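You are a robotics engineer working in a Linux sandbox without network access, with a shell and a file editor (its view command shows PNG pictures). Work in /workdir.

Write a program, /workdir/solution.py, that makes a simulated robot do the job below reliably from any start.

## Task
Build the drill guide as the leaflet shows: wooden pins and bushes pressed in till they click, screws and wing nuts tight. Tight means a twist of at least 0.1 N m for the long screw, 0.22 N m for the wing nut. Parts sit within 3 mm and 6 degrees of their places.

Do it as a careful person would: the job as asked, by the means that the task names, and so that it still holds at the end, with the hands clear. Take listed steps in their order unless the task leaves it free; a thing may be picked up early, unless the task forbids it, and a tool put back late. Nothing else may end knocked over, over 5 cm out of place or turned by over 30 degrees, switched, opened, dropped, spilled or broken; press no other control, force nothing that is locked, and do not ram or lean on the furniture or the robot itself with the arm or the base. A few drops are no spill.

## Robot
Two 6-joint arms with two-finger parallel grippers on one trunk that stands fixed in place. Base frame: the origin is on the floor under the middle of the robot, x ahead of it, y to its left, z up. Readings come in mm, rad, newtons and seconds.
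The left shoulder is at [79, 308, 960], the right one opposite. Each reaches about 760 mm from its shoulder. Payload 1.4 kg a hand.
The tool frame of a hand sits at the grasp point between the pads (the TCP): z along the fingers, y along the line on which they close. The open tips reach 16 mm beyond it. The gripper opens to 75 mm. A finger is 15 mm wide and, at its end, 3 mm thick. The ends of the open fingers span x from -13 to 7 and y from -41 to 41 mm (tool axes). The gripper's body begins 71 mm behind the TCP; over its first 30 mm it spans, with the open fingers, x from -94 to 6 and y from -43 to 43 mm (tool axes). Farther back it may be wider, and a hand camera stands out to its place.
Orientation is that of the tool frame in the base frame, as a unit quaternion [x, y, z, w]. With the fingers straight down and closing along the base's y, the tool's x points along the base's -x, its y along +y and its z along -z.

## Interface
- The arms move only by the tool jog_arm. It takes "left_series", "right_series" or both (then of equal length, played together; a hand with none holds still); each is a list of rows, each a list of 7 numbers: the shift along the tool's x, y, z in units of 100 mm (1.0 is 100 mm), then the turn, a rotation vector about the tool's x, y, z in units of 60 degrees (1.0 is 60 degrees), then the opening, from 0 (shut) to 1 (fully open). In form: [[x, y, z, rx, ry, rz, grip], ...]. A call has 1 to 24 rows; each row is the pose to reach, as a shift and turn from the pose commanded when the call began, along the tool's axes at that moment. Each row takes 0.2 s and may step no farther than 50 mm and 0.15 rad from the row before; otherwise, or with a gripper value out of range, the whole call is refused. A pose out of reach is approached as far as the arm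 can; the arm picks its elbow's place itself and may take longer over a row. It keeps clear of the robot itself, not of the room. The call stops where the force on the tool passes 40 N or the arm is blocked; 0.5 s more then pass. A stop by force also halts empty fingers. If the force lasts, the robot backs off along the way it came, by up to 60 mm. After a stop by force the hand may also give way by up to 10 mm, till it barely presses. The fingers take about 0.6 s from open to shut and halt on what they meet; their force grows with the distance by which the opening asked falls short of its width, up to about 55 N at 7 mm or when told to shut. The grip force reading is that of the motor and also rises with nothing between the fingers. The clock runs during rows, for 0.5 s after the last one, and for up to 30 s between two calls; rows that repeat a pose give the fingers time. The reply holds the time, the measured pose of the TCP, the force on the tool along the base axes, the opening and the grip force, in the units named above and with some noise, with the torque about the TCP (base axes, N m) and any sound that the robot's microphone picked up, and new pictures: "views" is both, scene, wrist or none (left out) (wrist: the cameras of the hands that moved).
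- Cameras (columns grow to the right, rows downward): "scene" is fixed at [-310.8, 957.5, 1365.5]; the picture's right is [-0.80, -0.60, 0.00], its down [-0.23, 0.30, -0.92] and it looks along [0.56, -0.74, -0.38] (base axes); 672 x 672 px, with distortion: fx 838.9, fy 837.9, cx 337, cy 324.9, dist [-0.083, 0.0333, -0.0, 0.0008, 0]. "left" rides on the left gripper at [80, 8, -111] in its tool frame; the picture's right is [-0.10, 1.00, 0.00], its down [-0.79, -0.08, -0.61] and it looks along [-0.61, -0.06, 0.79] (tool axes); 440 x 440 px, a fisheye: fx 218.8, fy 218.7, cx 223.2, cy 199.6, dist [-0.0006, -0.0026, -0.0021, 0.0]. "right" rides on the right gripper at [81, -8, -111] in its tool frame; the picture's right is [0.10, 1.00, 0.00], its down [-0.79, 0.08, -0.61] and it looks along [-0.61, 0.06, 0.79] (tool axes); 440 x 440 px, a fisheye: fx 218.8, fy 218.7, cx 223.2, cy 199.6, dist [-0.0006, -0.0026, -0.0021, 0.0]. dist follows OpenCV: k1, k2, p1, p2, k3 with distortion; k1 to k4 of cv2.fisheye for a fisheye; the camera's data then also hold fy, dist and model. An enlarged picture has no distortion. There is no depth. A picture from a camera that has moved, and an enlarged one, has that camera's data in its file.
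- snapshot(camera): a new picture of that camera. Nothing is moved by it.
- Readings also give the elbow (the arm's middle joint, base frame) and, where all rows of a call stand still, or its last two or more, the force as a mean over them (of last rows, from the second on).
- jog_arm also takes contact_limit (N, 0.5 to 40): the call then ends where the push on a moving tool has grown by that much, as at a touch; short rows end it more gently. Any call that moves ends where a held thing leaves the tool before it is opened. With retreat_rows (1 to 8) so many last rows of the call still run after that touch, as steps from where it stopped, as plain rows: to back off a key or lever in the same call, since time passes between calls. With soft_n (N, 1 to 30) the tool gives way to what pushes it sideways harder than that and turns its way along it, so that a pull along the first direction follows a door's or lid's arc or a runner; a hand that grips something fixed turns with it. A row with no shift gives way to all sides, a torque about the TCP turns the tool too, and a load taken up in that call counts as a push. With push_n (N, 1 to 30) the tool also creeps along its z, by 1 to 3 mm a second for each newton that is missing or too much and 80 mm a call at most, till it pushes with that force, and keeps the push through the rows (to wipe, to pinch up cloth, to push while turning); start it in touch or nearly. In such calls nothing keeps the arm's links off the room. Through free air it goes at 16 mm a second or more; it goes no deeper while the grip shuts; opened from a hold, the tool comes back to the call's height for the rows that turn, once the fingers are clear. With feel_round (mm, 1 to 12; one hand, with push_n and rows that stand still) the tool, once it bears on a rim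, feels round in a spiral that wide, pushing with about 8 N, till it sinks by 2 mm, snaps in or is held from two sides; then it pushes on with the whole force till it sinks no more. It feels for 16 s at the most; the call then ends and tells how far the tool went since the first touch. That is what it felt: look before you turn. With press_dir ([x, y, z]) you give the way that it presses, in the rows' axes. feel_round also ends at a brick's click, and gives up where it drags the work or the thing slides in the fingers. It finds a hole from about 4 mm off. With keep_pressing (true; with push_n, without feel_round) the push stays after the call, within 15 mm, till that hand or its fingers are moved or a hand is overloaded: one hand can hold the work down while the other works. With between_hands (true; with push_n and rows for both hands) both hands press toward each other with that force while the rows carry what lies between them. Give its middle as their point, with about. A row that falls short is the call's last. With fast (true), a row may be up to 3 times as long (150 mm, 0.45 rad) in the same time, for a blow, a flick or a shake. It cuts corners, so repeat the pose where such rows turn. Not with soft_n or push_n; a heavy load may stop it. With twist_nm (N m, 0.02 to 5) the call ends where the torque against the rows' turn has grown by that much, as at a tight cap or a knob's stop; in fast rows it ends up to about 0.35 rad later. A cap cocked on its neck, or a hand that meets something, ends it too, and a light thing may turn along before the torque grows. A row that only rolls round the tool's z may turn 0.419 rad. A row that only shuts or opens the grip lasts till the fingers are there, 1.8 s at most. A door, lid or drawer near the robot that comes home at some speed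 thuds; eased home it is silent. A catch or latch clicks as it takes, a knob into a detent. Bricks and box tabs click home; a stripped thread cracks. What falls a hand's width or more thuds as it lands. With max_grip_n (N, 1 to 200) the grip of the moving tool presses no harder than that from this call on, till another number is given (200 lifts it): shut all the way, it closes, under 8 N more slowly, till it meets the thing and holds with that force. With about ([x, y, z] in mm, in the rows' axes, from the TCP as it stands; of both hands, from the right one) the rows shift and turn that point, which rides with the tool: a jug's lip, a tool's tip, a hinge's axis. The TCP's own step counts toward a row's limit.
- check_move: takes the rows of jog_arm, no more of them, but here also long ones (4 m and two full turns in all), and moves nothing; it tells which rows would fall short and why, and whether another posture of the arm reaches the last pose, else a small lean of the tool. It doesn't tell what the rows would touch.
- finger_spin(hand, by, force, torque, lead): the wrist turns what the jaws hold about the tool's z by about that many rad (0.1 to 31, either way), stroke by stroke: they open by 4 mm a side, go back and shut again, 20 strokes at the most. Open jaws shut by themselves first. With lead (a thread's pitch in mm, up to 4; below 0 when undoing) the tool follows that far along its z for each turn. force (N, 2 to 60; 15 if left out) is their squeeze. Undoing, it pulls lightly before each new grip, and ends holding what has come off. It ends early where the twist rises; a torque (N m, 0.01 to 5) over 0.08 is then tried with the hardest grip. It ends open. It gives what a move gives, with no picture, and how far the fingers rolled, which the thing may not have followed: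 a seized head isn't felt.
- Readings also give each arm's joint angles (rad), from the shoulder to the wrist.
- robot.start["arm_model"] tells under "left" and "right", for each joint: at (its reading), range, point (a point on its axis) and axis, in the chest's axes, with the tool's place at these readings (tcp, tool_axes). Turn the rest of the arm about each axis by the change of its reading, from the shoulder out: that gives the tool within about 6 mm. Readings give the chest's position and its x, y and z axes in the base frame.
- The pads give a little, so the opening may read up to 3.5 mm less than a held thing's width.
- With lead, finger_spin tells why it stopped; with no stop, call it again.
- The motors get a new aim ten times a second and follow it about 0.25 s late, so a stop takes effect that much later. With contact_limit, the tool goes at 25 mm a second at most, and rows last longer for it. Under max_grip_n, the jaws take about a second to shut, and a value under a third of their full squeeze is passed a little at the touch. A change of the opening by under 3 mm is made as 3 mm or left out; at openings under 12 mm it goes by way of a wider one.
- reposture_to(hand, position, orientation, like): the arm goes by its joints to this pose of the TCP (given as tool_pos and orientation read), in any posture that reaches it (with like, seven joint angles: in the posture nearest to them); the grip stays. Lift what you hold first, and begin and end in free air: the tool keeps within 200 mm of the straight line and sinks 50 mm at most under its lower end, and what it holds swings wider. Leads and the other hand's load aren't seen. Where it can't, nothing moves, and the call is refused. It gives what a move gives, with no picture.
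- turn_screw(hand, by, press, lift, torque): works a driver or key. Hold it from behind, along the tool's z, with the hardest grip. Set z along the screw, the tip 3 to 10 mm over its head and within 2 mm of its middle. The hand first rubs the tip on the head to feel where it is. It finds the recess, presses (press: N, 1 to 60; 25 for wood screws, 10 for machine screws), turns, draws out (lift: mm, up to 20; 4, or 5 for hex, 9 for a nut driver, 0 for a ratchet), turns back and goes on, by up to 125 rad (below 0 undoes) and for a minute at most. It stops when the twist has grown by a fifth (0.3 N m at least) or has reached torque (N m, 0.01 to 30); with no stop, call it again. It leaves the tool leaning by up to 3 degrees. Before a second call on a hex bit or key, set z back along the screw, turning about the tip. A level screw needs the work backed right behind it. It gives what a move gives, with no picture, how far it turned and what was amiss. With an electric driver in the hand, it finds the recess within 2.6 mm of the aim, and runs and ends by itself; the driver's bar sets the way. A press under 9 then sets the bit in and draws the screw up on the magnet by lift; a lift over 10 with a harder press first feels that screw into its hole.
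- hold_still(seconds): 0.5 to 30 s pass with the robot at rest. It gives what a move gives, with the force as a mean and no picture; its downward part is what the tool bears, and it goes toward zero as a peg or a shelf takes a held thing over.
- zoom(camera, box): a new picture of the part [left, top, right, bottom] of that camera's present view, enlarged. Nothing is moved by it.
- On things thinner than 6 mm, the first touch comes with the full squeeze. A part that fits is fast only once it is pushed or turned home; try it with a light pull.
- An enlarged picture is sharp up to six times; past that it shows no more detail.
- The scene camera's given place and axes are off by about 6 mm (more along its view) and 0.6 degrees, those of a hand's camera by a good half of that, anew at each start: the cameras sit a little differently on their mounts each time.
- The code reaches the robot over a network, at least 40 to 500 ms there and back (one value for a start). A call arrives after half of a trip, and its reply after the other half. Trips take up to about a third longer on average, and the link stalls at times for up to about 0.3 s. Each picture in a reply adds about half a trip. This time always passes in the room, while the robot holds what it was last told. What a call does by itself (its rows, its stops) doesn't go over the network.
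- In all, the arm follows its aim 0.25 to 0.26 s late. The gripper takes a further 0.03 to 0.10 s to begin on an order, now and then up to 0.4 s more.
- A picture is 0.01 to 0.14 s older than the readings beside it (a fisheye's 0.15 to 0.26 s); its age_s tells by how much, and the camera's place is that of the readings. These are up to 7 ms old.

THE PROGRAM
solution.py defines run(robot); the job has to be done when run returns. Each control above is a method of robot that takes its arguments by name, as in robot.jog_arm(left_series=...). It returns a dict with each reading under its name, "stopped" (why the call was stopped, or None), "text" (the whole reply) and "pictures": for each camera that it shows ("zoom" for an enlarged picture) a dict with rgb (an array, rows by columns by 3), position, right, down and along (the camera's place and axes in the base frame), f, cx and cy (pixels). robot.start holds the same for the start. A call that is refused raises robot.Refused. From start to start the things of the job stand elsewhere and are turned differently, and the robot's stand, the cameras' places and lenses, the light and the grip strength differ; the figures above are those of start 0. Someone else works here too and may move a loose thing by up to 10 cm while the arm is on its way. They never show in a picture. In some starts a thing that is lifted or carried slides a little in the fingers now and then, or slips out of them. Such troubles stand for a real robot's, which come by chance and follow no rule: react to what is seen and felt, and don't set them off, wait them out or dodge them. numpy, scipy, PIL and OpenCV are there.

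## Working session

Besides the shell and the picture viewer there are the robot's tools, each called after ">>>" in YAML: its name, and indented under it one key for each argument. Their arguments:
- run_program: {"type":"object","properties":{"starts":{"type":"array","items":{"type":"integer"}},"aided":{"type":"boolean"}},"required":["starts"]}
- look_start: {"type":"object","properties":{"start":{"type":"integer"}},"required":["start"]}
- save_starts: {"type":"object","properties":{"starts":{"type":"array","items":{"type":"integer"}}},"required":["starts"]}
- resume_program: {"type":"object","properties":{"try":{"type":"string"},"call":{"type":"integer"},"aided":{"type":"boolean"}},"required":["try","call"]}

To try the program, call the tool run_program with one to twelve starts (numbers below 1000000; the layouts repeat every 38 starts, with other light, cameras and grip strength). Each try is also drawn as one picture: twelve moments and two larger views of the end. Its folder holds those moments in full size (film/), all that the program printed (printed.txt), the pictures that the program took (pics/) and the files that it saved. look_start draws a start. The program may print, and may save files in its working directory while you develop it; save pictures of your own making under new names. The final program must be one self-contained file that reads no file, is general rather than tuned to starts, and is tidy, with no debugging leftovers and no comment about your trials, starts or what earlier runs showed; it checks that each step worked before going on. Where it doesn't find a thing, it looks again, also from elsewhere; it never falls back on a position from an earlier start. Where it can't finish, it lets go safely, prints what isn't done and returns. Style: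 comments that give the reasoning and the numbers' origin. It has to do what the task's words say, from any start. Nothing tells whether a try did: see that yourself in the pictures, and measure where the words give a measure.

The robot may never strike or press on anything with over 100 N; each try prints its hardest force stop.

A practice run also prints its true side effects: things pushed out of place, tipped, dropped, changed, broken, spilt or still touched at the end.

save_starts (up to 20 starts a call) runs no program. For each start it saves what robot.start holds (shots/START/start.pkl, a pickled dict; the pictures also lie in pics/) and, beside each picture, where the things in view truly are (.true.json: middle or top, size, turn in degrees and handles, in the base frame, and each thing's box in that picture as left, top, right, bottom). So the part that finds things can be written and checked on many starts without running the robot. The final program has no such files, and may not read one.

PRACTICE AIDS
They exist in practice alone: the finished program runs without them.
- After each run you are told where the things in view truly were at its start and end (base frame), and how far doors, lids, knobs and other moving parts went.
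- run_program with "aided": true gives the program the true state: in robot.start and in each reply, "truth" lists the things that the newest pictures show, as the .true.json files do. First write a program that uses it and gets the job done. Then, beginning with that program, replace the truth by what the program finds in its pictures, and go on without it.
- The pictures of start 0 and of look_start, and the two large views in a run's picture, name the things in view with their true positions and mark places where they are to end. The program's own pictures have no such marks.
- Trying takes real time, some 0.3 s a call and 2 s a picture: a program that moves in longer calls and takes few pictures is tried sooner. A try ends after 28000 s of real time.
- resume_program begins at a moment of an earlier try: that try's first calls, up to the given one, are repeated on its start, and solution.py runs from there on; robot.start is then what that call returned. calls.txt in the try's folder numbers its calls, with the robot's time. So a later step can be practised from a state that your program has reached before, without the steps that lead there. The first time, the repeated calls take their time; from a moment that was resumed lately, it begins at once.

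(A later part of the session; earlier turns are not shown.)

```bash
cd /workdir && cat src/55_survey.py
```

```text
# ======================================================================================
# The survey: where the arms stand, and how their readings are off
# ======================================================================================

# Hand poses (x, y, z, yaw, lean) that between them see all the mat from some 200 mm, and
# that spread each joint over the angles at which it will work.
VIEWPOINTS = {
    "left": [(410, 330, 850, 15, 0), (500, 340, 850, -10, 22), (440, 190, 870, 75, 25), (505, 200, 845, 0, 18),
             (400, 170, 850, -10, -5), (440, 200, 880, -95, -25), (510, 70, 850, -20, 20), (400, 20, 850, -25, 5),
             (450, 40, 870, -80, 30), (470, -20, 870, -35, 22)],
    "right": [(400, -470, 850, -15, 0), (520, -460, 850, 0, 20), (515, -340, 850, 10, 15), (400, -330, 850, 15, 0),
              (440, -170, 880, -70, 30), (400, -200, 880, 80, -15), (530, -160, 870, 5, 30), (410, -90, 860, 30, 5),
              (450, -20, 870, 25, 20), (400, 60, 870, 55, 10)],
}


EDGE_WEIGHT = 0.1  # neighbouring points of an edge share their errors, so each counts for little


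def adjust(arms, sightings, poses):
    """Fits the arms' errors, and the flat poses of the loose things, to all sightings at once.

    A sighting is (view, name, points, pixels, normals, weights): points of the thing `name`
    (one in `poses`, the "bench" or the "hand") were seen at these pixels, measured along the
    normals. The spread of the errors is the prior. Returns the median miss in pixels.
    """
    size = len(ERROR_SPREAD)
    first = {key: i * size for i, key in enumerate(arms)}
    first.update({name: len(arms) * size + 3 * i for i, name in enumerate(poses)})
    prior = np.diag(np.r_[np.ones(len(arms) * size), np.full(3 * len(poses), 1e-6)])
    for i in range(2 * len(arms) - 2):  # both arms stand on one trunk: their feet shift alike, within 8 mm
        prior[np.ix_([i, size + i], [i, size + i])] += (ERROR_SPREAD[i] / 8) ** 2 * np.array([[1, -1], [-1, 1]])
    nudges = [flat_pose(*step[:2], 0, step[2] / 100) for step in 0.001 * np.eye(3)]
    for _ in range(8):
        errors = np.concatenate([arm.errors / ERROR_SPREAD for arm in arms] + [np.zeros(3 * len(poses))])
        normal_matrix, gradient, misses, cameras = prior.copy(), prior @ errors, [], {}
        for view, name, points, pixels, normals, weights in sightings:
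            if view not in cameras:
                varied = view.arm.errors + 0.001 * np.eye(size + 1, size, -1) * ERROR_SPREAD
                cameras[view] = [inverse((np.eye(4) if name == "hand" else view.arm.flange(view.q, view.torques, e))
                                         @ view.arm.mount @ view.arm.seat(e)) for e in varied]
            T = poses.get(name, np.eye(4))
            variants = [back @ T for back in cameras[view]] + [cameras[view][0] @ T @ nudge for nudge in nudges]
            miss, *others = (((project(view.lens, place(V, points)) - pixels) * normals).sum(1) for V in variants)
            slope = np.zeros((len(miss), len(prior)))
            slope[:, first[view.arm]:first[view.arm] + size] = (others[:size] - miss).T / 0.001
            if name in poses:
                slope[:, first[name]:first[name] + 3] = (others[size:] - miss).T / 0.001
            trust = weights / np.sqrt(1 + (miss / 0.5) ** 2)  # a far miss is likely a mismatch
            normal_matrix += slope.T * trust @ slope
            gradient += slope.T * trust @ miss
            misses.append(miss)
        change = -np.linalg.solve(normal_matrix, gradient)
        for arm in arms:
            arm.errors = arm.errors + change[first[arm]:first[arm] + size] * ERROR_SPREAD
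        for name in poses:
            x, y, yaw = change[first[name]:first[name] + 3]
            poses[name] = poses[name] @ flat_pose(x, y, 0, yaw / 100)
    return np.median(abs(np.concatenate(misses)))


def hole_sighting(view, name, holes, pixels):
    """Hole centres as a sighting: each is measured across and down the picture."""
    return (view, name, np.repeat(holes, 2, 0), np.repeat(pixels, 2, 0),
            np.tile(np.eye(2), (len(holes), 1)), np.full(2 * len(holes), 4.0))


def find_bench(cell):
    """Looks for the racks from above all tall things; that tells roughly where the arms stand."""
    arm = cell.left
    for x, y in ((400, 230), (440, 300), (350, 130), (440, 130), (350, 350)):
        arm.follow(arm.line(pose((x, y, 965), hand_axes(0, 3)), 40), wait=3)
        view = arm.snapshot()
        found = find_pattern(view, dark_spots(view), RACK_HOLES, RACK_HOLES[0, 2], 7, yaw_limit=0.5)
        if found:
            adjust([arm], [hole_sighting(view, "bench", *found[1:])], {})
            cell.right.errors[:2] = arm.errors[:2]
            return
    raise Trouble("the racks are nowhere to be seen")


def commonest(poses):
    """The pose that most of the others agree with."""
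    return max(poses, key=lambda A: sum(gap(A, B)[0] < 25 and gap(A, B)[1] < 0.2 for B in poses))


def find_slab(views, kind):
    """The rough pose of the board (pale wood) or the fence (dark wood), from a plan of its colour."""
    solid = SOLIDS[kind]
    red, green, blue = cv2.GaussianBlur(mosaic(views, MAT + 20)[0], (0, 0), 1.5).transpose(2, 0, 1)
    if kind == "board":
        likely = (red - blue > 0.12) & (red - green < 0.3) & (green > 0.1)
    else:
        likely = (red - green > 0.12) & (red - green < 0.65) & (green < 0.05)
    likely = cv2.resize((likely & (PLAN_Y < 330)).astype(np.float32), None, fx=0.5, fy=0.5, interpolation=cv2.INTER_AREA)
    x, y = np.mgrid[-200:201:2, -200:201:2]
    best = []
    for yaw in np.radians(np.arange(-45, 45, 1.5)):
        beyond = np.maximum(abs(x * np.cos(yaw) + y * np.sin(yaw)) - solid.high[0],
                            abs(y * np.cos(yaw) - x * np.sin(yaw)) - solid.high[1])
        template = np.where(beyond < 0, 1, np.where(beyond < 14, -0.8, 0)).astype(np.float32)
        score = cv2.filter2D(likely, -1, template, borderType=cv2.BORDER_CONSTANT) / (beyond < 0).sum()
        i, j = np.unravel_index(score.argmax(), score.shape)
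        best.append((score[i, j], PLAN_X[2 * i], PLAN_Y[2 * j], MAT, yaw))
    return flat_pose(*max(best)[1:]) if max(best)[0] > 0.3 else None


def edge_sightings(view, poses, rough):
    """Matches the edges of all big things. rough: first shift the whole scene onto the picture."""
    solids = {"bench": (BENCH, np.eye(4)), **{name: (SOLIDS[name], T) for name, T in poses.items()}}
    offset = np.eye(4)
    if rough:
        scene = Solid.joined(solids.values())
        scene.middle = view.eye + 180 * view.pose[:3, 2]
        offset = search(scene, [offset], [view], grid(24, 2, *view.pose[:3, :2].T), most=400)[0]
        offset = fit(scene, offset, [view], freedom(4 * np.eye(3), 0.02 * np.eye(3)), 4)[0]
    sightings = []
    for name, (solid, T) in solids.items():
        cover = [(other, offset @ there) for other, there in solids.values() if other is not solid]
        points, normals = visible_edges(solid, offset @ T, view, cover, 400)
        near = view.scale(place(T, points)) > 0.6
        points, normals = points[near], normals[near]
        if len(points) >= 8:
            pixels = view.pixels(place(offset @ T, points))
            way, worth = nearest_edges(view, pixels, normals, 1.5)
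            sightings.append((view, name, points, pixels + way[:, None] * normals, normals, EDGE_WEIGHT * worth ** 2))
    return sightings


def finger_sightings(arm):
    """The fingertips at two openings: the known way between them tells how far off they are."""
    sightings, offset = [], np.eye(4)
    for opening in (14, 45, 75):
        # Their rounded corners make the tips look shorter than they are.
        tips = Solid([piece - (0.7, 0, 2.5) for piece in finger_pieces(arm.grip(opening))[::3]], spacing=0.6)
        tips.samples = tips.samples[tips.samples[:, 2] > -6]
        view = arm.close_up(place(arm.pose(), tips.samples[:, :3]), 8)
        T = search(tips, [view.tool @ offset], [view], grid(2 if sightings else 10, 0.7, *view.pose[:3, :2].T), None)[0]
        T, support = fit(tips, T, [view], freedom(4 * np.eye(3)), 2, None)
        if support < 0.4:
            raise Trouble(f"the {arm.name} camera does not show its fingertips")
        offset = inverse(view.tool) @ T
        points, normals = visible_edges(tips, T, view, None)
        pixels = view.pixels(place(T, points))
        way, worth = nearest_edges(view, pixels, normals, 1.5)
        sightings.append((view, "hand", points, pixels + way[:, None] * normals, normals, worth ** 2))
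    return sightings


def survey(cell):
    """Takes pictures all over the mat, and of the fingertips against the pale board."""
    find_bench(cell)
    views, fingers = [], []
    for arm in cell.arms:
        for viewpoint in VIEWPOINTS[arm.name]:
            T = cell.viewpoint(arm, *viewpoint)
            if T is not None:
                cell.travel(arm, T)
                views.append(arm.snapshot())
        cell.travel(arm, cell.viewpoint(arm, 500, 60 * arm.side - 112, 850, -25 * arm.side, 15))
        fingers += finger_sightings(arm)
    return views, fingers


def calibrate(cell, views, fingers):
    """Calibrates both arms: first on the patterns of holes, then on all edges of the big things.

    Returns the poses of board, fence and plate.
    """
    sightings, plates = [], []
    for view in views:
        spots = dark_spots(view)
        racks = find_pattern(view, spots, RACK_HOLES, RACK_HOLES[0, 2], 7, yaw_limit=0.3)
        plate = find_pattern(view, spots, PLATE_HOLES, MAT + 12, 9)
        if racks and np.linalg.norm(place(racks[0], RACK_HOLES[5, :3]) - RACK_HOLES[5, :3]) < 60:
            sightings.append(hole_sighting(view, "bench", *racks[1:]))
        if plate:
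            sightings.append(hole_sighting(view, "plate", *plate[1:]))
            plates.append(plate[0])
    poses = {"plate": commonest(plates)} if plates else {}
    adjust(cell.arms, sightings + fingers, poses)
    for view in views:
        view.update()
    for kind in ("board", "fence"):
        T = find_slab(views, kind)
        if T is not None:
            guesses = [T @ flat_pose(0, 0, 0, yaw) for yaw in np.radians(np.arange(-5, 5.1, 1))]
            T = search(SOLIDS[kind], guesses, views, grid(16, 2), most=200)[0]
            poses[kind] = fit(SOLIDS[kind], T, views, freedom((5 * X, 5 * Y), (0.03 * Z,)), 3)[0]
    for rough in (True, True, False, False):
        sightings = [sighting for view in views for sighting in edge_sightings(view, poses, rough)]
        miss = adjust(cell.arms, sightings + fingers, poses)
        for view in views:
            view.update()
    return poses, miss, sightings
```

```bash
cd /workdir && cat src/10_geometry.py src/20_bench.py src/30_arm.py
```

```text
"""Builds the drill guide of the leaflet with two soft arms and their hand cameras."""
import copy
import itertools

import cv2
import numpy as np
from scipy.ndimage import binary_fill_holes, map_coordinates, median_filter
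from scipy.optimize import least_squares
from scipy.spatial import ConvexHull
from scipy.spatial.transform import Rotation

# ======================================================================================
# Poses: 4 x 4 matrices in mm
# ======================================================================================

X, Y, Z = np.eye(3)


class Trouble(Exception):
    """A step did not work out; the text says what was seen or felt."""


class Lost(Trouble):
    """A part is not where it was last seen."""


def note(*what):  # DEV
    pass  # DEV


def unit(v):
    return v / np.maximum(np.linalg.norm(v, axis=-1, keepdims=True), 1e-12)


def turn(vector):
    return cv2.Rodrigues(np.array(vector, float))[0]


def turn_vector(axes):
    return Rotation.from_matrix(axes[:3, :3]).as_rotvec()


def pose(position=(0, 0, 0), axes=np.eye(3)):
    T = np.eye(4)
    T[:3, :3], T[:3, 3] = axes, position
    return T


def flat_pose(x, y, z, yaw=0.0):
    return pose((x, y, z), turn(Z * yaw))


def inverse(T):
    """A true inverse: with the transpose, rounding errors would triple at each update of a pose."""
    return np.linalg.inv(T)


def place(T, points):
    return np.asarray(points, float) @ T[:3, :3].T + T[:3, 3]


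def shifted(T, shift):
    return pose(T[:3, 3] + shift, T[:3, :3])


def swung(T, centre, vector):
    """T turned by a rotation vector about a point."""
    R = turn(vector)
    return pose(centre + R @ (T[:3, 3] - centre), R @ T[:3, :3])


def blend(A, B, share):
    rotation = turn(turn_vector(A[:3, :3].T @ B[:3, :3]) * share)
    return pose(A[:3, 3] + share * (B[:3, 3] - A[:3, 3]), A[:3, :3] @ rotation)


def gap(A, B):
    """Distance in mm and angle in rad between two poses."""
    cosine = (np.trace(A[:3, :3].T @ B[:3, :3]) - 1) / 2
    return np.linalg.norm(A[:3, 3] - B[:3, 3]), np.arccos(np.clip(cosine, -1, 1))


def heading(v):
    return np.arctan2(v[1], v[0])


def hand_axes(yaw, lean):
    """Tool axes with the fingers down, leant away from the camera, then turned (degrees)."""
    return turn(Z * np.radians(yaw)) @ turn(-Y * np.radians(lean)) @ np.diag([-1.0, 1.0, -1.0])


# ======================================================================================
# Solids: unions of convex pieces, with the edges that a camera would see
# ======================================================================================

def circle(radius, z, x=0.0, y=0.0, count=32):
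    a = np.arange(count) * 2 * np.pi / count
    return np.c_[x + radius * np.cos(a), y + radius * np.sin(a), np.full(count, float(z))]


def lathe(*profile, x=0.0, y=0.0):
    """Corners of a turned piece, from (diameter, height) pairs."""
    return np.vstack([circle(diameter / 2, z, x, y) for diameter, z in profile])


def block(xs, ys, zs):
    return np.array(list(itertools.product(xs, ys, zs)), float)


def faces_of(corners):
    return np.unique(ConvexHull(corners).equations.round(6), axis=0)


def skin(corners, spacing):
    """Points spread over the surface of a convex piece."""
    points = []
    for a, b, c in corners[ConvexHull(corners).simplices]:
        count = int(np.ceil(max(np.linalg.norm([b - a, c - a, c - b], axis=1)) / (spacing / 2)))
        points += [a + (b - a) * i / count + (c - a) * j / count
                   for i in range(count + 1) for j in range(count + 1 - i)]
    points = np.vstack([corners, points])
    return np.vstack([corners, points[np.unique((points / spacing).round(), axis=0, return_index=True)[1]]])


def screened(points, eye, pieces, slack=0.15):
    """Which points a convex piece (given by its faces) hides from the eye."""
    hidden = np.zeros(len(points), bool)
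    for faces in pieces:
        start = points @ faces[:, :3].T + faces[:, 3] + slack
        rate = (eye - points) @ faces[:, :3].T
        crossing = -start / np.where(abs(rate) < 1e-9, 1e-9, rate)
        enter = np.where(rate < 0, crossing, 0).max(1, initial=0)
        leave = np.where(rate >= 0, crossing, 1).min(1, initial=1)
        hidden |= enter < leave
    return hidden


class Solid:
    """A shape. Holes are drawn on it as rings (x, y, z, diameter, +1 on top or -1 below)."""

    def __init__(self, pieces, rings=(), spacing=1.2):
        self.parts, self.corners = pieces, np.vstack(pieces)
        self.skin = np.vstack([skin(piece, 4 * spacing) for piece in pieces])
        self.pieces = [faces_of(piece) for piece in pieces]
        self.low, self.high = self.corners.min(0), self.corners.max(0)
        self.middle = (self.low + self.high) / 2
        self.radius = np.linalg.norm(self.corners - self.middle, axis=1).max()
        edges = []
        for piece in pieces:
            hull = ConvexHull(piece)
            for i, k in itertools.product(range(len(hull.simplices)), range(3)):
                j = hull.neighbors[i, k]
                first, second = hull.equations[[i, j], :3]
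                if i < j and first @ second < 0.9999:
                    a, b = piece[np.delete(hull.simplices[i], k)]
                    edges.append((a, b, first, second, first @ second < 0.8))
        for x, y, z, diameter, side in rings:
            rim = circle(diameter / 2, z, x, y, 20)
            edges += [(a, b, Z * side, Z * side, True) for a, b in zip(rim, np.roll(rim, 1, 0))]
        rows = []
        for a, b, first, second, sharp in edges:
            count = int(np.ceil(np.linalg.norm(b - a) / spacing))
            rows += [np.r_[a + (b - a) * (i + 0.5) / count, unit(b - a), first, second, sharp]
                     for i in range(count)]
        self.samples = np.array(rows)

    @staticmethod
    def joined(members):
        """Several (solid, pose) pairs as one shape to look for."""
        whole = copy.copy(SOLIDS["washer"])
        whole.pieces = [faces @ inverse(T) for solid, T in members for faces in solid.pieces]
        whole.samples = np.vstack([np.c_[place(T, solid.samples[:, :3]),
                                         (solid.samples[:, 3:12].reshape(-1, 3, 3) @ T[:3, :3].T).reshape(-1, 9),
                                         solid.samples[:, 12]] for solid, T in members])
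        return whole

    def edges(self, eye):
        """Points and directions on the outline and on the sharp edges that face the eye."""
        point, along, first, second = np.split(self.samples[:, :12], 4, axis=1)
        facing = [((eye - point) * normal).sum(1) > 0 for normal in (first, second)]
        seen = (facing[0] ^ facing[1]) | (facing[0] & (self.samples[:, 12] > 0))
        point, along = point[seen], along[seen]
        seen = ~screened(point, eye, self.pieces) if len(self.pieces) > 1 else slice(None)
        return point[seen], along[seen]


# ======================================================================================
# The bench and its parts, measured from pictures
# ======================================================================================
# All places are in the bench's frame, which is tied to the wooden racks that are fixed on
# the mat: x away from the robot, y to its left, z up from the floor. Where each arm stands
# in this frame is part of its calibration.

MAT = 742.0
TABLE = 730.0
MAT_X, MAT_Y = (320.0, 860.0), (-562.0, 338.0)

# Holes as (x, y, z, diameter), in the frame of what they are drilled in.
RACK_HOLES = np.array([(405, 168 + 40 * i, 756, 13) for i in range(4)]
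                      + [(460, 188 + 40 * i, 756, 13) for i in range(3)]
                      + [(525, 162, 758, 6), (525, 204, 758, 6)], float)
BOARD_HOLES = np.array([(40, y, 21, d) for y, d in ((-80, 6), (-48, 10), (48, 10), (80, 6))], float)
PLATE_HOLES = np.array([(-13, 32 * i, 12, 12.2) for i in range(-3, 4)]
                       + [(10, y, 12, d) for y, d in ((-80, 6.8), (-48, 10.6), (48, 10.6), (80, 6.8))]
                       + [(11, 0, 12, 8.6)], float)
FENCE_HOLES = np.array([(0, y, 20, d) for y, d in ((-80, 6.6), (-48, 10.6), (48, 10.6), (80, 6.6))], float)


def rings(holes):
    return [(*hole, 1) for hole in holes]


# Each part has its origin in the middle of its lowest face, and z pointing up as built in.
WING = ((6, 1), (11, 2.6), (19, 12.3), (19, 18), (12.8, 19), (6.4, 10))  # (radius, height)
BUSH = [lathe((8.2, 0), (9.3, 0.8), (9.3, 2.3)), lathe((12, 2.3), (12, 10)), lathe((18, 10), (18, 21))]
SOLIDS = {
    "board": Solid([block((-65, 65), (-180, 180), (3, 21))]
                   + [lathe((8, 21), (8, 49.2), (6.4, 50), y=y) for y in (-156, 156)], rings(BOARD_HOLES), 2.5),
    "fence": Solid([block((-15, 15), (-180, 180), (0, 20))], rings(FENCE_HOLES), 2.5),
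    "plate": Solid([block((-25, 25), (-114, 114), (0, 12))], rings(PLATE_HOLES), 2.5),
    "pin": Solid([lathe((7, 0), (10, 2.5), (10, 41.5), (7, 44))]),
    "screw": Solid([lathe((4.4, 0), (6, 0.8), (6, 38)), lathe((11, 38), (11, 41), (9, 42))]),
    "blue bush": Solid(BUSH, [(0, 0, 21, 5.7, 1), (0, 0, 0, 5.7, -1)]),
    "red bush": Solid(BUSH, [(0, 0, 21, 7.7, 1), (0, 0, 0, 7.7, -1)]),
    "stop block": Solid([block((-24.5, 24.5), (-18, 18), (0, 20))], [(0, 0, 20, 9.8, 1), (0, 0, 0, 9.8, -1)]),
    "washer": Solid([lathe((24, 0), (24, 2))], [(0, 0, 2, 8.4, 1)]),
    "wing nut": Solid([lathe((15, 0), (15, 10))]
                      + [np.array([(x, side * r, z) for r, z in WING for x in (-2, 2)]) for side in (-1, 1)],
                      [(0, 0, 10, 8, 1), (0, 0, 0, 8, -1)]),
    "index pin": Solid([lathe((6.4, 0), (8, 0.8), (8, 10)), lathe((12, 10), (12, 24)),
                        lathe((20, 24), (20, 37), (12, 41))]),
}

WEIGHTS = {"fence": 1.5, "plate": 3.0}  # N; the other parts are too light to make the arm sag

PIN_PLACES = [(525, 246, MAT), (525, 288, MAT)]
WASHER_PLACES = [(475, -362, 752), (475, -422, 752)]
SUPPORTS = [block((312, 1000), (-570, 1200), (690, TABLE)), block(MAT_X, MAT_Y, (TABLE, MAT))]
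RACKS = [block((391, 419), (148, 308), (MAT, 756)), block((446, 474), (168, 288), (MAT, 756)),
         block((511, 539), (100, 308), (MAT, 758))]
FURNITURE = RACKS + [
    *[lathe((14, MAT), (14, z), x=x, y=y) for x, y, z in WASHER_PLACES],  # the washers' pegs
    *[lathe((7, z), (7, z + 8), x=x, y=y) for x, y, z in WASHER_PLACES],
    block((625, 685), (118, 318), (MAT, 802)),  # the tool stand and its two drivers
    lathe((36, 802), (36, 895), x=655, y=178),
    block((628, 682), (232, 284), (802, 935)),
    np.vstack([block((665, 900), (-325, 100), (MAT,)), block((770, 900), (-325, 100), (1030,))]),  # the leaflet
    block((560, 657), (343, 454), (TABLE, 752)),  # the tray and the other kit behind it
    block((680, 900), (330, 480), (TABLE, 900)),
    block((-200, 1000), (-800, -595), (0, 1500)),  # the wall
]
RACK_SHAPES = Solid(RACKS, spacing=10)
BENCH = Solid(RACKS + [block(MAT_X, MAT_Y, (TABLE, MAT))] + [lathe((24, z), (24, z + 2), x=x, y=y) for x, y, z in WASHER_PLACES],
              rings(RACK_HOLES), 4)


# ======================================================================================
# The arms
# ======================================================================================

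# Joint ranges and link lengths are those of robot.start["arm_model"], written for the six
# joints that move: base yaw, shoulder, elbow, wrist pitch, wrist yaw, roll.
JOINT_LOW = np.array([-2.5, -1.536, -1.536, -1.536, -1.536, -2.059])
JOINT_HIGH = np.array([2.5, 2.059, 1.483, 1.536, 1.536, 2.059])
JOINT_AXES = np.array([Z, Y, Y, Y, Z, X])
LINKS = np.array([(20, 0, 0), (0, 0, 264), (245, 0, 60), (74, 0, 0), (0, 0, 0), (166.3, 0, -44)], float)
TOOL_AXES = np.array([[0, 0, 1.0], [0, 1, 0], [-1, 0, 0]])
STIFFNESS = np.array([72, 72, 72, 9, 8, 10.0])  # N m per rad, from pressing on the mat
LINK_MASSES = np.array([0, 1.4, 1.0, 0.45, 0.4, 0.7])  # kg, rough: they only shape the sag


def chain(q):
    """The frame of each link at its joint, and last the tool's pose, from the arm's foot."""
    frames, R, p = [], np.eye(3), np.zeros(3)
    for angle, axis, link in zip(q, JOINT_AXES, LINKS):
        R = R @ turn(axis * angle)
        frames.append(pose(p, R))
        p = p + R @ link
    return frames + [pose(p, R @ TOOL_AXES)]


def joints_for(T):
    """Joint angles for a tool pose (or a stack of them), elbow up. Out of reach, the arm is stretched."""
    wrist = T[..., :3, 3] - 166.3 * T[..., :3, 2] - 44 * T[..., :3, 0]
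    yaw = np.arctan2(wrist[..., 1], wrist[..., 0])
    cos, sin = np.cos(yaw)[..., None], np.sin(yaw)[..., None]
    outward, sideways = cos * T[..., 0, :3] + sin * T[..., 1, :3], cos * T[..., 1, :3] - sin * T[..., 0, :3]
    side, roll = np.arcsin(np.clip(sideways[..., 2], -1, 1)), np.arctan2(sideways[..., 0], sideways[..., 1])
    pitch = np.arctan2(-T[..., 2, 2], outward[..., 2])
    out, up = np.hypot(wrist[..., 0], wrist[..., 1]) - 20 - 74 * np.cos(pitch), wrist[..., 2] + 74 * np.sin(pitch)
    upper, fore = 264, np.hypot(245, 60)
    bend = np.arccos(np.clip((out ** 2 + up ** 2 - upper ** 2 - fore ** 2) / (2 * upper * fore), -1, 1))
    shoulder = np.arctan2(out, up) - np.arctan2(fore * np.sin(bend), upper + fore * np.cos(bend))
    elbow = bend - np.arctan2(245, 60)
    return np.stack([yaw, shoulder, elbow, pitch - shoulder - elbow, side, roll], -1)


def weight_torques(q):
    """What the arm's own weight puts on each joint, N m."""
    frames = chain(q)
    origins = np.array([frame[:3, 3] for frame in frames]) / 1000
    weights = np.outer(LINK_MASSES, -9.81 * Z)
    moments = np.cross((origins[:-1] + origins[1:]) / 2, weights)
    about_joints = np.cumsum(moments[::-1], 0)[::-1] - np.cross(origins[:-1], np.cumsum(weights[::-1], 0)[::-1])
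    return np.array([frame[:3, :3] @ axis @ m for frame, axis, m in zip(frames, JOINT_AXES, about_joints)])


def levers(q):
    """How far (m) the fingertips move for one rad of each joint."""
    frames = chain(q)
    tip = place(frames[-1], 12 * Z)
    return np.array([np.cross(frame[:3, :3] @ axis, tip - frame[:3, 3]) for frame, axis in zip(frames, JOINT_AXES)]) / 1000


USUAL_TORQUES = weight_torques([0, 0.7, -0.2, 0.9, 0, 0])  # at work over the mat


def finger_pieces(opening):
    """The two fingers as convex pieces in the tool's frame: a blunt tip, a wedge and a long heel.

    The tips end at 16 mm, but are felt to touch about 1 mm sooner.
    """
    sections = [(17, -5, 3), (-11, -30, 7.5), (-35, -54, 17), (-48, -96, 22), (-71, -96, 28)]  # z, back edge, thickness
    return [np.vstack([block((back, 6.5), side * (opening / 2 + np.array([0, thick])), (z,))
                       for z, back, thick in piece])
            for side in (-1, 1) for piece in (sections[:2], sections[1:3], sections[2:])]


HAND_PIECES = [block((-96, 8), (-45, 45), (-88, -66)), block((-74, -14), (-30, 30), (-205, -88))]
CAMERA_PIECES = [np.array([(x, y, z) for x, z in ((82, -137), (99, -124), (87, -106), (70, -119)) for y in (-22, 22)], float),
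                 block((-14, 72), (-14, 14), (-128, -116))]

# An arm's errors: its foot's place (3), joint zeros (6), sag per N m (6), the camera's seat
# (3 + 3) and the foot's tilt (2). The spreads follow the figures given for the robot.
ERROR_SPREAD = np.r_[150, 150, 3, [0.02] * 6, 1e-5, 0.0015, 0.0015, 0.008, 0.008, 1e-5,
                     [3.5] * 3, [0.007] * 3, [0.012] * 2]


class Arm:
    """One arm. Its methods take and give true poses in the bench's frame."""

    def __init__(self, robot, name, latest):
        self.robot, self.name, self.latest = robot, name, latest
        self.side = 1 if name == "left" else -1
        self.foot = np.array([60.0, 300.0 * self.side, 960.0])
        self.errors = np.zeros(len(ERROR_SPREAD))
        self.lens = {key: value for key, value in robot.start["pictures"][name].items() if key != "rgb"}
        self.mount = inverse(self.read_pose()) @ shifted(camera_pose(self.lens), -self.foot)
        self.opening, self.aim = 75.0, self.read_pose()
        self.held, self.hold = None, None  # what the fingers hold, and its pose in the tool's frame
        self.free = 0.0  # the upward force that is read with nothing borne
        self.heard = ""  # the sounds that came with this arm's moves

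    # ---- between readings and truth

    def read(self, what):
        return self.latest[f"{self.name}_{what}"]

    def read_pose(self):
        axes = Rotation.from_quat(self.read("orientation")).as_matrix()
        return pose(np.array(self.read("tool_pos")) - self.foot, axes)

    def base(self):
        return self.foot + self.errors[:3]

    def stand(self, errors):
        return pose(self.foot + errors[:3], turn((*errors[21:23], 0)))

    def flange(self, q, torques, errors):
        return self.stand(errors) @ chain(q + errors[3:9] + errors[9:15] * torques)[-1]

    def seat(self, errors):
        return pose(errors[15:18], turn(errors[18:21]))

    def true_pose(self, reading):
        q = joints_for(reading)
        return self.flange(q, weight_torques(q), self.errors)

    def joints(self, T):
        """The joint readings at which the tool truly is at T."""
        q = joints_for(inverse(self.stand(self.errors)) @ T) - self.errors[3:9]
        return q - self.errors[9:15] * weight_torques(q)

    def pose(self):
        return self.true_pose(self.read_pose())

    def eye(self):
        """The camera's true pose in the tool's frame."""
        return self.mount @ self.seat(self.errors)

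    def width(self):
        return self.read("gripper_width")

    def slack(self, T):
        """How far (rad) the joints stay from their limits and from a straight elbow at T."""
        q = joints_for(inverse(self.stand(self.errors)) @ T)
        read = q - self.errors[3:9] - self.errors[9:15] * USUAL_TORQUES
        straight = np.minimum(q[..., 2], read[..., 2]) + np.arctan2(245, 60) - 0.25
        return np.minimum(np.minimum(read - JOINT_LOW, JOINT_HIGH - read).min(-1), straight)

    def off_body(self, T):
        """The room (mm) that is left at T between the hand and the robot's own shelf and feet.

        check_move shows that it keeps the camera's middle 40 mm from them, and the fingers,
        counted as wide open, 20 mm. The shelf ends 90 mm ahead of the shoulders and 90 mm
        under them; the camera keeps 50 mm higher still, or the shelf would block its view.
        """
        points = place(self.aim_for(T), np.vstack([self.mount[:3, 3], *finger_pieces(75)]))
        points[0, 2] -= 50
        shelf = np.hypot(np.maximum(points[:, 0] - 90, 0), np.maximum(points[:, 2] + 90, 0))
        room = np.minimum(shelf, np.hypot(points[:, 0], points[:, 1]) - 50)
        return min(room[0] - 40, room[1:].min() - 20)

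    # ---- moving

    def call(self, control, **arguments):
        reply = getattr(self.robot, control)(**arguments)
        self.latest.update(reply)
        self.heard += f"{reply.get('heard') or ''} "
        if reply.get("heard"):  # DEV
            note("HEARD", reply["heard"])  # DEV
        return reply

    def jog(self, rows, **options):
        return self.call("jog_arm", **{f"{self.name}_series": rows}, **options)

    def send(self, aims, **options):
        """Runs through aims, given as the poses that would be read. Returns why it stopped early, if it did."""
        path = [self.aim]
        for aim in aims:
            distance, angle = gap(path[-1], aim)
            count = int(np.ceil(max(distance / 48, angle / 0.146, 1)))
            path += [blend(path[-1], aim, i / count) for i in range(1, count)] + [aim]
        for first in range(1, len(path), 24):
            steps = inverse(self.aim) @ path[first:first + 24]
            reply = self.jog([[*(T[:3, 3] / 100).tolist(), *(turn_vector(T) / np.radians(60)).tolist(),
                               self.opening / 75] for T in steps], **options)
            if reply["stopped"] or "out of reach" in reply["text"]:
                self.anchor()
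                return reply["stopped"] or "a pose was out of reach"
            self.aim = path[first + len(steps) - 1]
        return None

    def anchor(self):
        """Makes the present pose the commanded one, where that is no longer known."""
        self.call("reposture_to", hand=self.name, position=self.read("tool_pos"),
                  orientation=self.read("orientation"), like=self.read("joint angles"))
        self.aim = self.read_pose()

    def aim_for(self, T, push=0.0):
        """What to aim at for the tool to be at T and to push down there (N)."""
        q = self.joints(T)
        return chain(q - levers(q) @ Z * push / STIFFNESS)[-1]

    def line(self, goal, step=20.0, swing=0.12):
        start = self.pose()
        distance, angle = gap(start, goal)
        count = int(np.ceil(max(distance / step, angle / swing, 1)))
        return [blend(start, goal, (i + 1) / count) for i in range(count)]

    def follow(self, poses, wait=2, **options):
        """Runs through poses, bearing what is held. The rows of waiting let the arm come to rest."""
        weight = WEIGHTS.get(self.held.kind, 0) if self.held else 0
        aims = [self.aim_for(T, -weight) for T in poses]
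        return self.send(aims + aims[-1:] * wait, **options)

    def aim_moved(self, shift, push=0.0):
        """The aim moved on by a shift (mm) and by more downward push (N).

        Sideways shifts go mostly to the soft wrist joints: the friction of shoulder and elbow
        would swallow them, and in touch they then change the downward push least.
        """
        arms = levers(joints_for(self.read_pose()))
        yields = arms / STIFFNESS[:, None]
        force = np.linalg.solve(arms.T @ yields, np.multiply(shift, (1, 1, 0)) / 1000) - push * Z
        return chain(joints_for(shifted(self.aim, Z * shift[2])) + yields @ force)[-1]

    def nudge(self, shift=(0, 0, 0), push=0.0, rows=1, wait=2):
        goal = self.aim_moved(shift, push)
        return self.send([blend(self.aim, goal, min((i + 1) / rows, 1)) for i in range(rows + wait)])

    def wiggle(self, *radii):
        """Circles the aim round its place. In touch that is a sideways force of 1 N for 4 mm."""
        return self.send([self.aim_moved(point) for radius in radii for point in circle(radius, 0, count=6)] + [self.aim] * 2)

    def trim(self, goal, across=0.6, up=1.5, tries=5):
        """Takes out the few mm by which friction and sag leave the tool off a pose."""
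        for _ in range(tries):
            miss = goal[:3, 3] - self.pose()[:3, 3]
            off = np.array([np.hypot(*miss[:2]) > across] * 2 + [abs(miss[2]) > up])
            if not off.any() or self.nudge(np.clip(miss * off * 0.9, -6, 6)):
                break

    def relax(self):
        """Takes the push off, so that the arm does not spring when it lets go, but stays in touch."""
        for _ in range(3):
            load = self.bearing() - self.free
            if load < 2 or self.nudge(push=1 - load, rows=int(load / 3) + 2):
                break

    def bearing(self):
        """The upward force on the tool. It is good to about 1 N; the sideways ones are not."""
        return self.read("contact_force")[2]

    def grip(self, opening, **options):
        """Moves the fingers alone and returns the opening that they reach."""
        self.opening = float(np.clip(opening, 0, 75))
        self.jog([[0.0] * 6 + [self.opening / 75]] * 3, **options)
        return self.width()

    # ---- looking

    def snapshot(self):
        return View(self, self.robot.snapshot(camera=self.name)["pictures"][self.name])

    def close_up(self, points, margin=6.0):
        """An enlarged picture that holds the given points, with a margin in mm."""
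        local = place(inverse(self.pose() @ self.eye()), np.atleast_2d(points))
        pixels = project(self.lens, local)
        half = np.ptp(pixels, axis=0).max() / 2 + margin * self.lens["f"] / np.linalg.norm(local, axis=1).min()
        half = np.clip(half, 37, 150)  # a box of 74 px is the sixfold enlargement
        centre = np.clip((pixels.min(0) + pixels.max(0)) / 2, half, 439 - half)
        box = np.r_[centre - half, centre + half].tolist()
        return View(self, self.robot.zoom(camera=self.name, box=box)["pictures"]["zoom"])
```

```bash
cd /workdir && cat src/50_cell.py src/60_parts.py
```

```text
# ======================================================================================
# Keeping clear of things
# ======================================================================================

def with_margins(*groups):
    """Rows of (x, y, z, margin, side): side tells which finger a point moves with."""
    return np.vstack([np.c_[points, np.full(len(points), margin), np.full(len(points), side)]
                      for points, margin, side in groups])


# The farther from the fingertips, the less exactly a point's place is known.
SHUT = finger_pieces(0)
HAND_SKIN = with_margins((skin(SHUT[0], 3), 0, -1), (skin(SHUT[3], 3), 0, 1),
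                         *[(skin(SHUT[i], 7), margin, side) for i, margin, side in ((1, 1.5, -1), (2, 4, -1), (4, 1.5, 1), (5, 4, 1))],
                         *[(skin(piece, 11), 5, 0) for piece in HAND_PIECES + CAMERA_PIECES])
FINGER_SKIN = HAND_SKIN[HAND_SKIN[:, 4] != 0]
WRIST_SKIN = with_margins((skin(block((-40, 112), (-38, 38), (-40, 88)), 16), 10, 0))  # on the wrist pitch link


def finger_points(opening):
    return FINGER_SKIN[:, :3] + np.outer(FINGER_SKIN[:, 4], Y * opening / 2)


class Thing:
    """A loose part: what kind it is, where it lies and, once it is built in, its seat."""

    def __init__(self, kind, T):
        self.kind, self.solid, self.pose, self.seat = kind, SOLIDS[kind], T, None

    @property
    def middle(self):
        return place(self.pose, self.solid.middle)


class Obstacles:
    """Convex pieces standing on the bench."""

    FIXED = [(faces_of(piece), piece.min(0), piece.max(0)) for piece in SUPPORTS + FURNITURE]

    def __init__(self, things, fixed=True):
        self.pieces = self.FIXED * fixed
        for thing in things:
            for faces, corners in zip(thing.solid.pieces, thing.solid.parts):
                corners = place(thing.pose, corners)
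                self.pieces.append((faces @ inverse(thing.pose), corners.min(0), corners.max(0)))
        self.low, self.high = (np.array([piece[i] for piece in self.pieces]) for i in (1, 2))

    def clearance(self, points, margins=0.0, enough=12.0):
        """The least room that the points have beyond their margins, counted up to `enough`."""
        margins = np.broadcast_to(margins, len(points))
        reach = enough + margins.max()
        close = ((self.low < points.max(0) + reach) & (self.high > points.min(0) - reach)).all(1)
        for i in np.nonzero(close)[0]:
            faces, low, high = self.pieces[i]
            near = ((points > low - reach) & (points < high + reach)).all(1)
            if near.any():
                enough = min(enough, ((points[near] @ faces[:, :3].T + faces[:, 3]).max(1) - margins[near]).min())
        return enough

    def around(self, arm, T, opening, load=None):
        """The room round a hand at T, and round the points (tool frame) of what it carries."""
        points = HAND_SKIN[:, :3] + np.outer(HAND_SKIN[:, 4], Y * opening / 2)
        wrist = shifted(chain(joints_for(shifted(T, -arm.base())))[3], arm.base())
        room = min(self.clearance(place(T, points), HAND_SKIN[:, 3]),
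                   self.clearance(place(wrist, WRIST_SKIN[:, :3]), WRIST_SKIN[:, 3]))
        if T[0, 3] - arm.base()[0] < 290:
            room = min(room, arm.off_body(T) - 3)
        return room if load is None else min(room, self.clearance(place(T, load)))


class Cell:
    """The two arms and all that is known of the bench."""

    def __init__(self, robot):
        latest = dict(robot.start)
        self.left, self.right = self.arms = [Arm(robot, name, latest) for name in ("left", "right")]
        self.things = []

    def all(self, kind):
        return [thing for thing in self.things if thing.kind == kind]

    def move(self, thing, T):
        """Takes up a new pose of a thing, and of all that is built onto it."""
        change = T @ inverse(thing.pose)
        whole = thing.kind == "board" or thing.seat
        for other in self.things:
            if other is thing or whole and (other.seat or other.kind == "board"):
                other.pose = change @ other.pose

    def obstacles(self, *without):
        held = [arm.held for arm in self.arms]
        return Obstacles([thing for thing in self.things if thing not in held + list(without)])

    def other(self, arm):
        return self.right if arm is self.left else self.left

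    def home(self, arm):
        """Up and to its own side, where the arm is out of the other one's way."""
        return pose(arm.base() + (215, 40 * arm.side + 35, 20), hand_axes(0, 0))

    def park(self, arm):
        if gap(arm.pose(), self.home(arm))[0] > 25:
            self.travel(arm, self.home(arm), alone=False)

    def route(self, arm, start, goal):
        """Poses from start to goal: up, across by the joints, and down; as low as is free.

        Returns the roomiest way that was tried, and by how much (mm) its room falls short.
        """
        obstacles = self.obstacles()
        load = arm.held and place(arm.hold, arm.held.solid.skin)

        def room(T):
            return obstacles.around(arm, T, arm.opening, load) if arm.slack(T) > 0 else -50

        def raised(T, height, pull):
            """Far out it has to be drawn in to get up, and close to the robot pushed out."""
            inward = unit((arm.base() - T[:3, 3]) * (1, 1, 0))
            return shifted(T, Z * max(height - T[2, 3], 0) + inward * pull * (1 if T[0, 3] > arm.errors[0] + 380 else -0.6))

        def straight(A, B):
            count = int(np.ceil(gap(A, B)[0] / 15))
            return [blend(A, B, (i + 1) / count) for i in range(count)]

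        least = [min(6, room(T) - 0.5) for T in (start, goal)]
        lowest, best = min(start[2, 3], goal[2, 3]), (None, np.inf)
        for rise, pull in sorted(itertools.product((0, 25, 50, 80, 120, 170, 230), (0, 25, 60, 120)), key=sum):
            up, down = (raised(T, lowest + rise, pull) for T in (start, goal))
            a, b = arm.joints(up), arm.joints(down)
            count = int(np.ceil(max(abs(b - a) @ (500, 500, 400, 220, 170, 45) / 45, abs(b - a).sum() / 0.17, 1)))
            across = [arm.true_pose(chain(a + (b - a) * (i + 1) / count)[-1]) for i in range(count)]
            legs = straight(start, up), across, straight(down, goal)
            needs, lack = (least[0], 6 if count > 2 else min(least), least[1]), 0.0
            for T, need in ((T, need) for leg, need in zip(legs, needs) for T in leg):
                lack = max(lack, need - room(T))
                if lack >= best[1]:
                    break
            else:
                best = [T for leg in legs for T in leg], lack
            if best[1] == 0:
                break
        return best

    def travel(self, arm, goal, alone=True):
        if alone:
            self.park(self.other(arm))
        for _ in range(3):
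            poses, lack = self.route(arm, arm.pose(), goal)
            if lack > 0:
                there, back = self.route(arm, arm.pose(), self.home(arm)), self.route(arm, self.home(arm), goal)
                if max(there[1], back[1]) < lack:
                    poses, lack = there[0] + back[0], max(there[1], back[1])
            if lack > 4:
                raise Trouble(f"no free way for the {arm.name} hand")
            stopped = arm.follow(poses)
            if not stopped:
                return
        raise Trouble(f"the {arm.name} arm was stopped on its way: {stopped}")

    def viewpoint(self, arm, x, y, z, yaw, lean):
        """The asked pose, or one drawn back and leant forward till it is free and in reach."""
        obstacles = self.obstacles()
        for back in range(0, 200, 15):
            inward = unit((arm.base() - (x, y, z)) * (1, 1, 0))
            T = pose((x, y, z + back / 4) + back * inward, hand_axes(yaw, lean + back / 8))
            if arm.slack(T) > 0.08 and obstacles.around(arm, T, arm.opening) >= 12:
                return T
        return None


# ======================================================================================
# Finding the loose parts
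# ======================================================================================

# The tilts (degrees from upright) at which each kind can rest: on an end, on its side,
# on head and tip, or leaning on something.
TILTS = {
    "blue bush": (0, 25, 48, 72, 90, 180), "red bush": (0, 25, 48, 72, 90, 180),
    "index pin": (0, 30, 55, 75, 90, 180), "screw": (86, 70, 100), "pin": (90, 0),
    "wing nut": (90, 0, 120, 180), "stop block": (0,), "washer": (0,), "fence": (0,), "plate": (0,),
}
PAINTED = {"blue bush", "red bush", "index pin", "stop block"}
ROUND = {"blue bush", "red bush", "index pin", "screw", "pin", "washer"}


def floor_at(cell, points, *without):
    """The height of what lies under each point: table, mat, or a slab lying on the mat."""
    on_mat = (points[:, 0] > MAT_X[0]) & (points[:, 1] > MAT_Y[0]) & (points[:, 1] < MAT_Y[1])
    height = np.where(on_mat, MAT, TABLE)
    for thing in cell.things:
        if thing.kind in ("board", "fence", "plate") and thing not in without:
            corners = thing.solid.parts[0]
            local = place(inverse(thing.pose), points)
            top = thing.pose[2, 3] + corners[:, 2].max()
            above = (abs(local[:, :2]) < corners[:, :2].max(0)).all(1) & (points[:, 2] > top - 6)
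            height = np.where(above, np.maximum(height, top), height)
    return height


def let_down(cell, kind, T, *without):
    """A part's pose moved straight up or down till it touches what it lies on."""
    corners = place(T, SOLIDS[kind].corners)
    floor = floor_at(cell, corners * (1, 1, 0) + Z * place(T, SOLIDS[kind].middle)[2], *without)
    return shifted(T, Z * (floor - corners[:, 2]).max())


def resting(cell, kind, middle, tilt, yaw, *without):
    """A part tilted about its y axis, turned (degrees), and let down at a place."""
    T = pose(middle, turn(Z * np.radians(yaw)) @ turn(Y * np.radians(tilt))) @ pose(-SOLIDS[kind].middle)
    return let_down(cell, kind, T, *without)


def rest_poses(cell, kind, middle, *without):
    """All the ways in which a part may rest about a place."""
    step = {"screw": 5, "stop block": 6}.get(kind, 15)
    poses = []
    for tilt in TILTS[kind]:
        level = tilt % 180 == 0
        yaws = [0] if level and kind in ROUND else range(0, 180 if level else 360, step)
        poses += [resting(cell, kind, middle, tilt, yaw, *without) for yaw in yaws]
    return poses


def tilt_of(T):
    return np.degrees(np.arccos(np.clip(T[2, 2], -1, 1)))


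def resting_freedom(kind, T):
    """How a resting part's pose is uncertain. Its size in a picture is too poor a guide to its height."""
    turns, rise = [] if kind in ROUND else [0.15 * Z], 0.05
    if 10 < tilt_of(T) < 170:
        turns = [0.15 * Z, 0.1 * unit(np.cross(Z, T[:3, 2]))] + ([] if kind in ROUND else [0.12 * T[:3, 2]])
        rise = 0.25
    return freedom((4 * X, 4 * Y, rise * Z), turns)


def neighbours(cell, thing, middle, reach=70):
    """What may hide a part at this place, for `cover`."""
    near = [other for other in cell.things if other is not thing
            and np.linalg.norm(other.middle - middle) < other.solid.radius + reach]
    return [(other.solid, other.pose) for other in near] + [(RACK_SHAPES, np.eye(4))]


def painted(kind, logs):
    """Where colours (logarithms of red, green and blue) are those of a kind's paint or wood."""
    red, green, blue = np.moveaxis(logs, -1, 0)
    return {"blue bush": np.minimum(blue - red - 0.45, blue - green - 0.15),
            "index pin": np.minimum(green - blue - 0.65, 0.4 - red + green),
            "pin": np.minimum(red - blue - 0.25, green)}.get(kind, red - green - 0.55) > 0


def sureness(kind, T, support, views, cover):
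    """0 to 1: the support of a pose, less where little of the part shows or its colour is missing."""
    solid, shares, colours = SOLIDS[kind], [], []
    for view in views:
        edges = solid.edges(place(inverse(T), view.eye))[0]
        shares.append(len(visible_edges(solid, T, view, cover, len(edges) + 1)[0]) / len(edges))
        if kind in PAINTED:
            head = solid.parts[-1]
            points = place(T, np.vstack([head.mean(0) + (head - head.mean(0)) * (s, s, 0.9) for s in (0.55, 0.85)]))
            seen = view.shows(points) & ~screened(place(inverse(T), points), place(inverse(T), view.eye), solid.pieces[:-1])
            for other, there in cover:
                seen &= ~screened(place(inverse(there), points), place(inverse(there), view.eye), other.pieces)
            columns, rows = np.rint(view.pixels(points[seen])).astype(int).T
            colours += list(painted(kind, np.log(view.rgb[rows, columns] + 8.0)))
    colour = np.sum(colours) / (len(colours) + 1) if kind in PAINTED else 1
    return support * np.sqrt(min(np.mean(shares) / 0.8, 1)) * min(0.15 + colour, 1)


def recognise(cell, kind, middle, views, shifts, thing=None):
    """The rest pose near a place that the pictures bear out best, and how sure that is."""
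    solid, cover = SOLIDS[kind], neighbours(cell, thing, middle)
    others = cell.obstacles(thing)

    def refined(T):
        T, support = fit(solid, T, views, resting_freedom(kind, T), 2, cover)
        if 0.5 < tilt_of(T) < 12:  # nothing rests at so slight a tilt
            return refined(let_down(cell, kind, swung(T, place(T, solid.middle), np.cross(T[:3, 2], Z)), thing))
        # The camera's place is good to some 3 mm, so the part may seem that far inside something.
        inside = max(-others.clearance(place(T, solid.skin)) - 3, 0)
        return T, sureness(kind, T, support, views, cover) - 0.08 * inside

    guesses = search(solid, rest_poses(cell, kind, middle, thing), views, shifts, cover, keep=12)
    if thing:
        guesses += search(solid, [let_down(cell, kind, thing.pose, thing)], views, shifts, cover)
    return max(map(refined, guesses), key=lambda result: result[1])


def peaks(values, spacing, least, most):
    """The highest values of a plan, a spacing apart, with their places."""
    values, found = values.copy(), []
    while len(found) < most and values.max() > least:
        i, j = np.unravel_index(values.argmax(), values.shape)
        found.append((values[i, j], np.array([PLAN_X[i], PLAN_Y[j], MAT + 10])))
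        cv2.circle(values, (int(j), int(i)), spacing, 0, -1)
    return found


def disc(size):
    return cv2.getStructuringElement(cv2.MORPH_ELLIPSE, (size, size))


def gleams(plan, seen):
    """0 to 1 for bare metal: it is bluer than the mat, and has narrow highlights, as no shadow has."""
    # What runs on for 70 mm along x or y is the mat's edge or grain, so it is taken away.
    odd = [plan - median_filter(plan[::2, ::2], size).repeat(2, 0).repeat(2, 1)[:, :len(PLAN_Y)]
           for size in ((35, 1, 1), (1, 35, 1))]
    hue = np.min([cv2.GaussianBlur(d @ (-0.4, -0.6, 1), (0, 0), 0.8) for d in odd], 0)
    narrow = cv2.morphologyEx(np.float32(np.where(seen, plan[..., 1], 3)), cv2.MORPH_TOPHAT, disc(9))
    highlight = np.min([narrow] + [abs(d[..., 1]) for d in odd], 0)
    seen = seen & (PLAN_X[:, None] > MAT_X[0] + 1) & (PLAN_Y > MAT_Y[0] + 3) & (plan @ (-1, 0, 1) < 0.5)
    return np.float32(np.clip(np.maximum(hue, 0) / 0.07 + highlight / 0.3 - 0.2, 0, 1) * seen)


def likely_places(cell, kind, views, most):
    """Where a plan shows the colour of this kind or, for bare metal, a gleam of its shape."""
    known = [place(thing.pose, part) for thing in cell.things for part in thing.solid.parts]
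    plan, seen = mosaic(views, MAT + (4 if kind == "screw" else 10), known + FURNITURE)
    if kind in ("wing nut", "washer"):
        return peaks(cv2.GaussianBlur(gleams(plan, seen), (0, 0), 7), 28, 0.15, most)
    if kind == "screw":
        values, streaks = gleams(plan, seen), []
        x, y = np.mgrid[-20:21, -20:21]
        for yaw in np.radians(np.arange(0, 180, 12)):
            along, across = abs(x * np.cos(yaw) + y * np.sin(yaw)), abs(y * np.cos(yaw) - x * np.sin(yaw))
            bar, flanks = (along < 17) & (across < 2.6), (along < 14) & (across > 6) & (across < 12)
            streaks.append(cv2.filter2D(values, -1, np.float32(bar / bar.sum() - 1.5 * flanks / flanks.sum())))
        return peaks(np.max(streaks, 0), 22, 0.12, most)
    colour = painted(kind, plan)
    # Stop blocks and red bushes differ in size: only a block, its hole filled, holds a 31 mm disc.
    wide = cv2.morphologyEx(np.uint8(binary_fill_holes(colour)), cv2.MORPH_OPEN, disc(31))
    colour = wide if kind == "stop block" else colour & (cv2.dilate(wide, disc(25)) == 0)
    size = 12 if kind == "stop block" else 5
    return peaks(cv2.GaussianBlur(np.float32(colour), (0, 0), size), 3 * size, 0.2, most)


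def best_views(views, point, count=3):
    around = point + circle(12, 0, count=6)
    merit = [view.shows(around).mean() ** 2 * view.scale(point) * unit(view.eye - point)[2] for view in views]
    return [views[i] for i in np.argsort(merit)[::-1][:count] if merit[i] > 0.6 * max(merit) > 0]


def find_parts(cell, kind, count, views):
    """Up to `count` parts of a kind that the cell does not know of yet, the clearest first."""
    found = []
    for likeness, middle in likely_places(cell, kind, views, count + 3):
        chosen = best_views(views, middle)
        if chosen:
            T, support = recognise(cell, kind, middle, chosen, grid(10, 1.5))
            found.append((likeness * support, T))
    things = []
    for _, T in sorted(found, key=lambda result: -result[0]):
        thing = Thing(kind, T)
        if all(np.linalg.norm(thing.middle - other.middle) > 14 for other in things + cell.things):
            things.append(thing)
    return things[:count]
```

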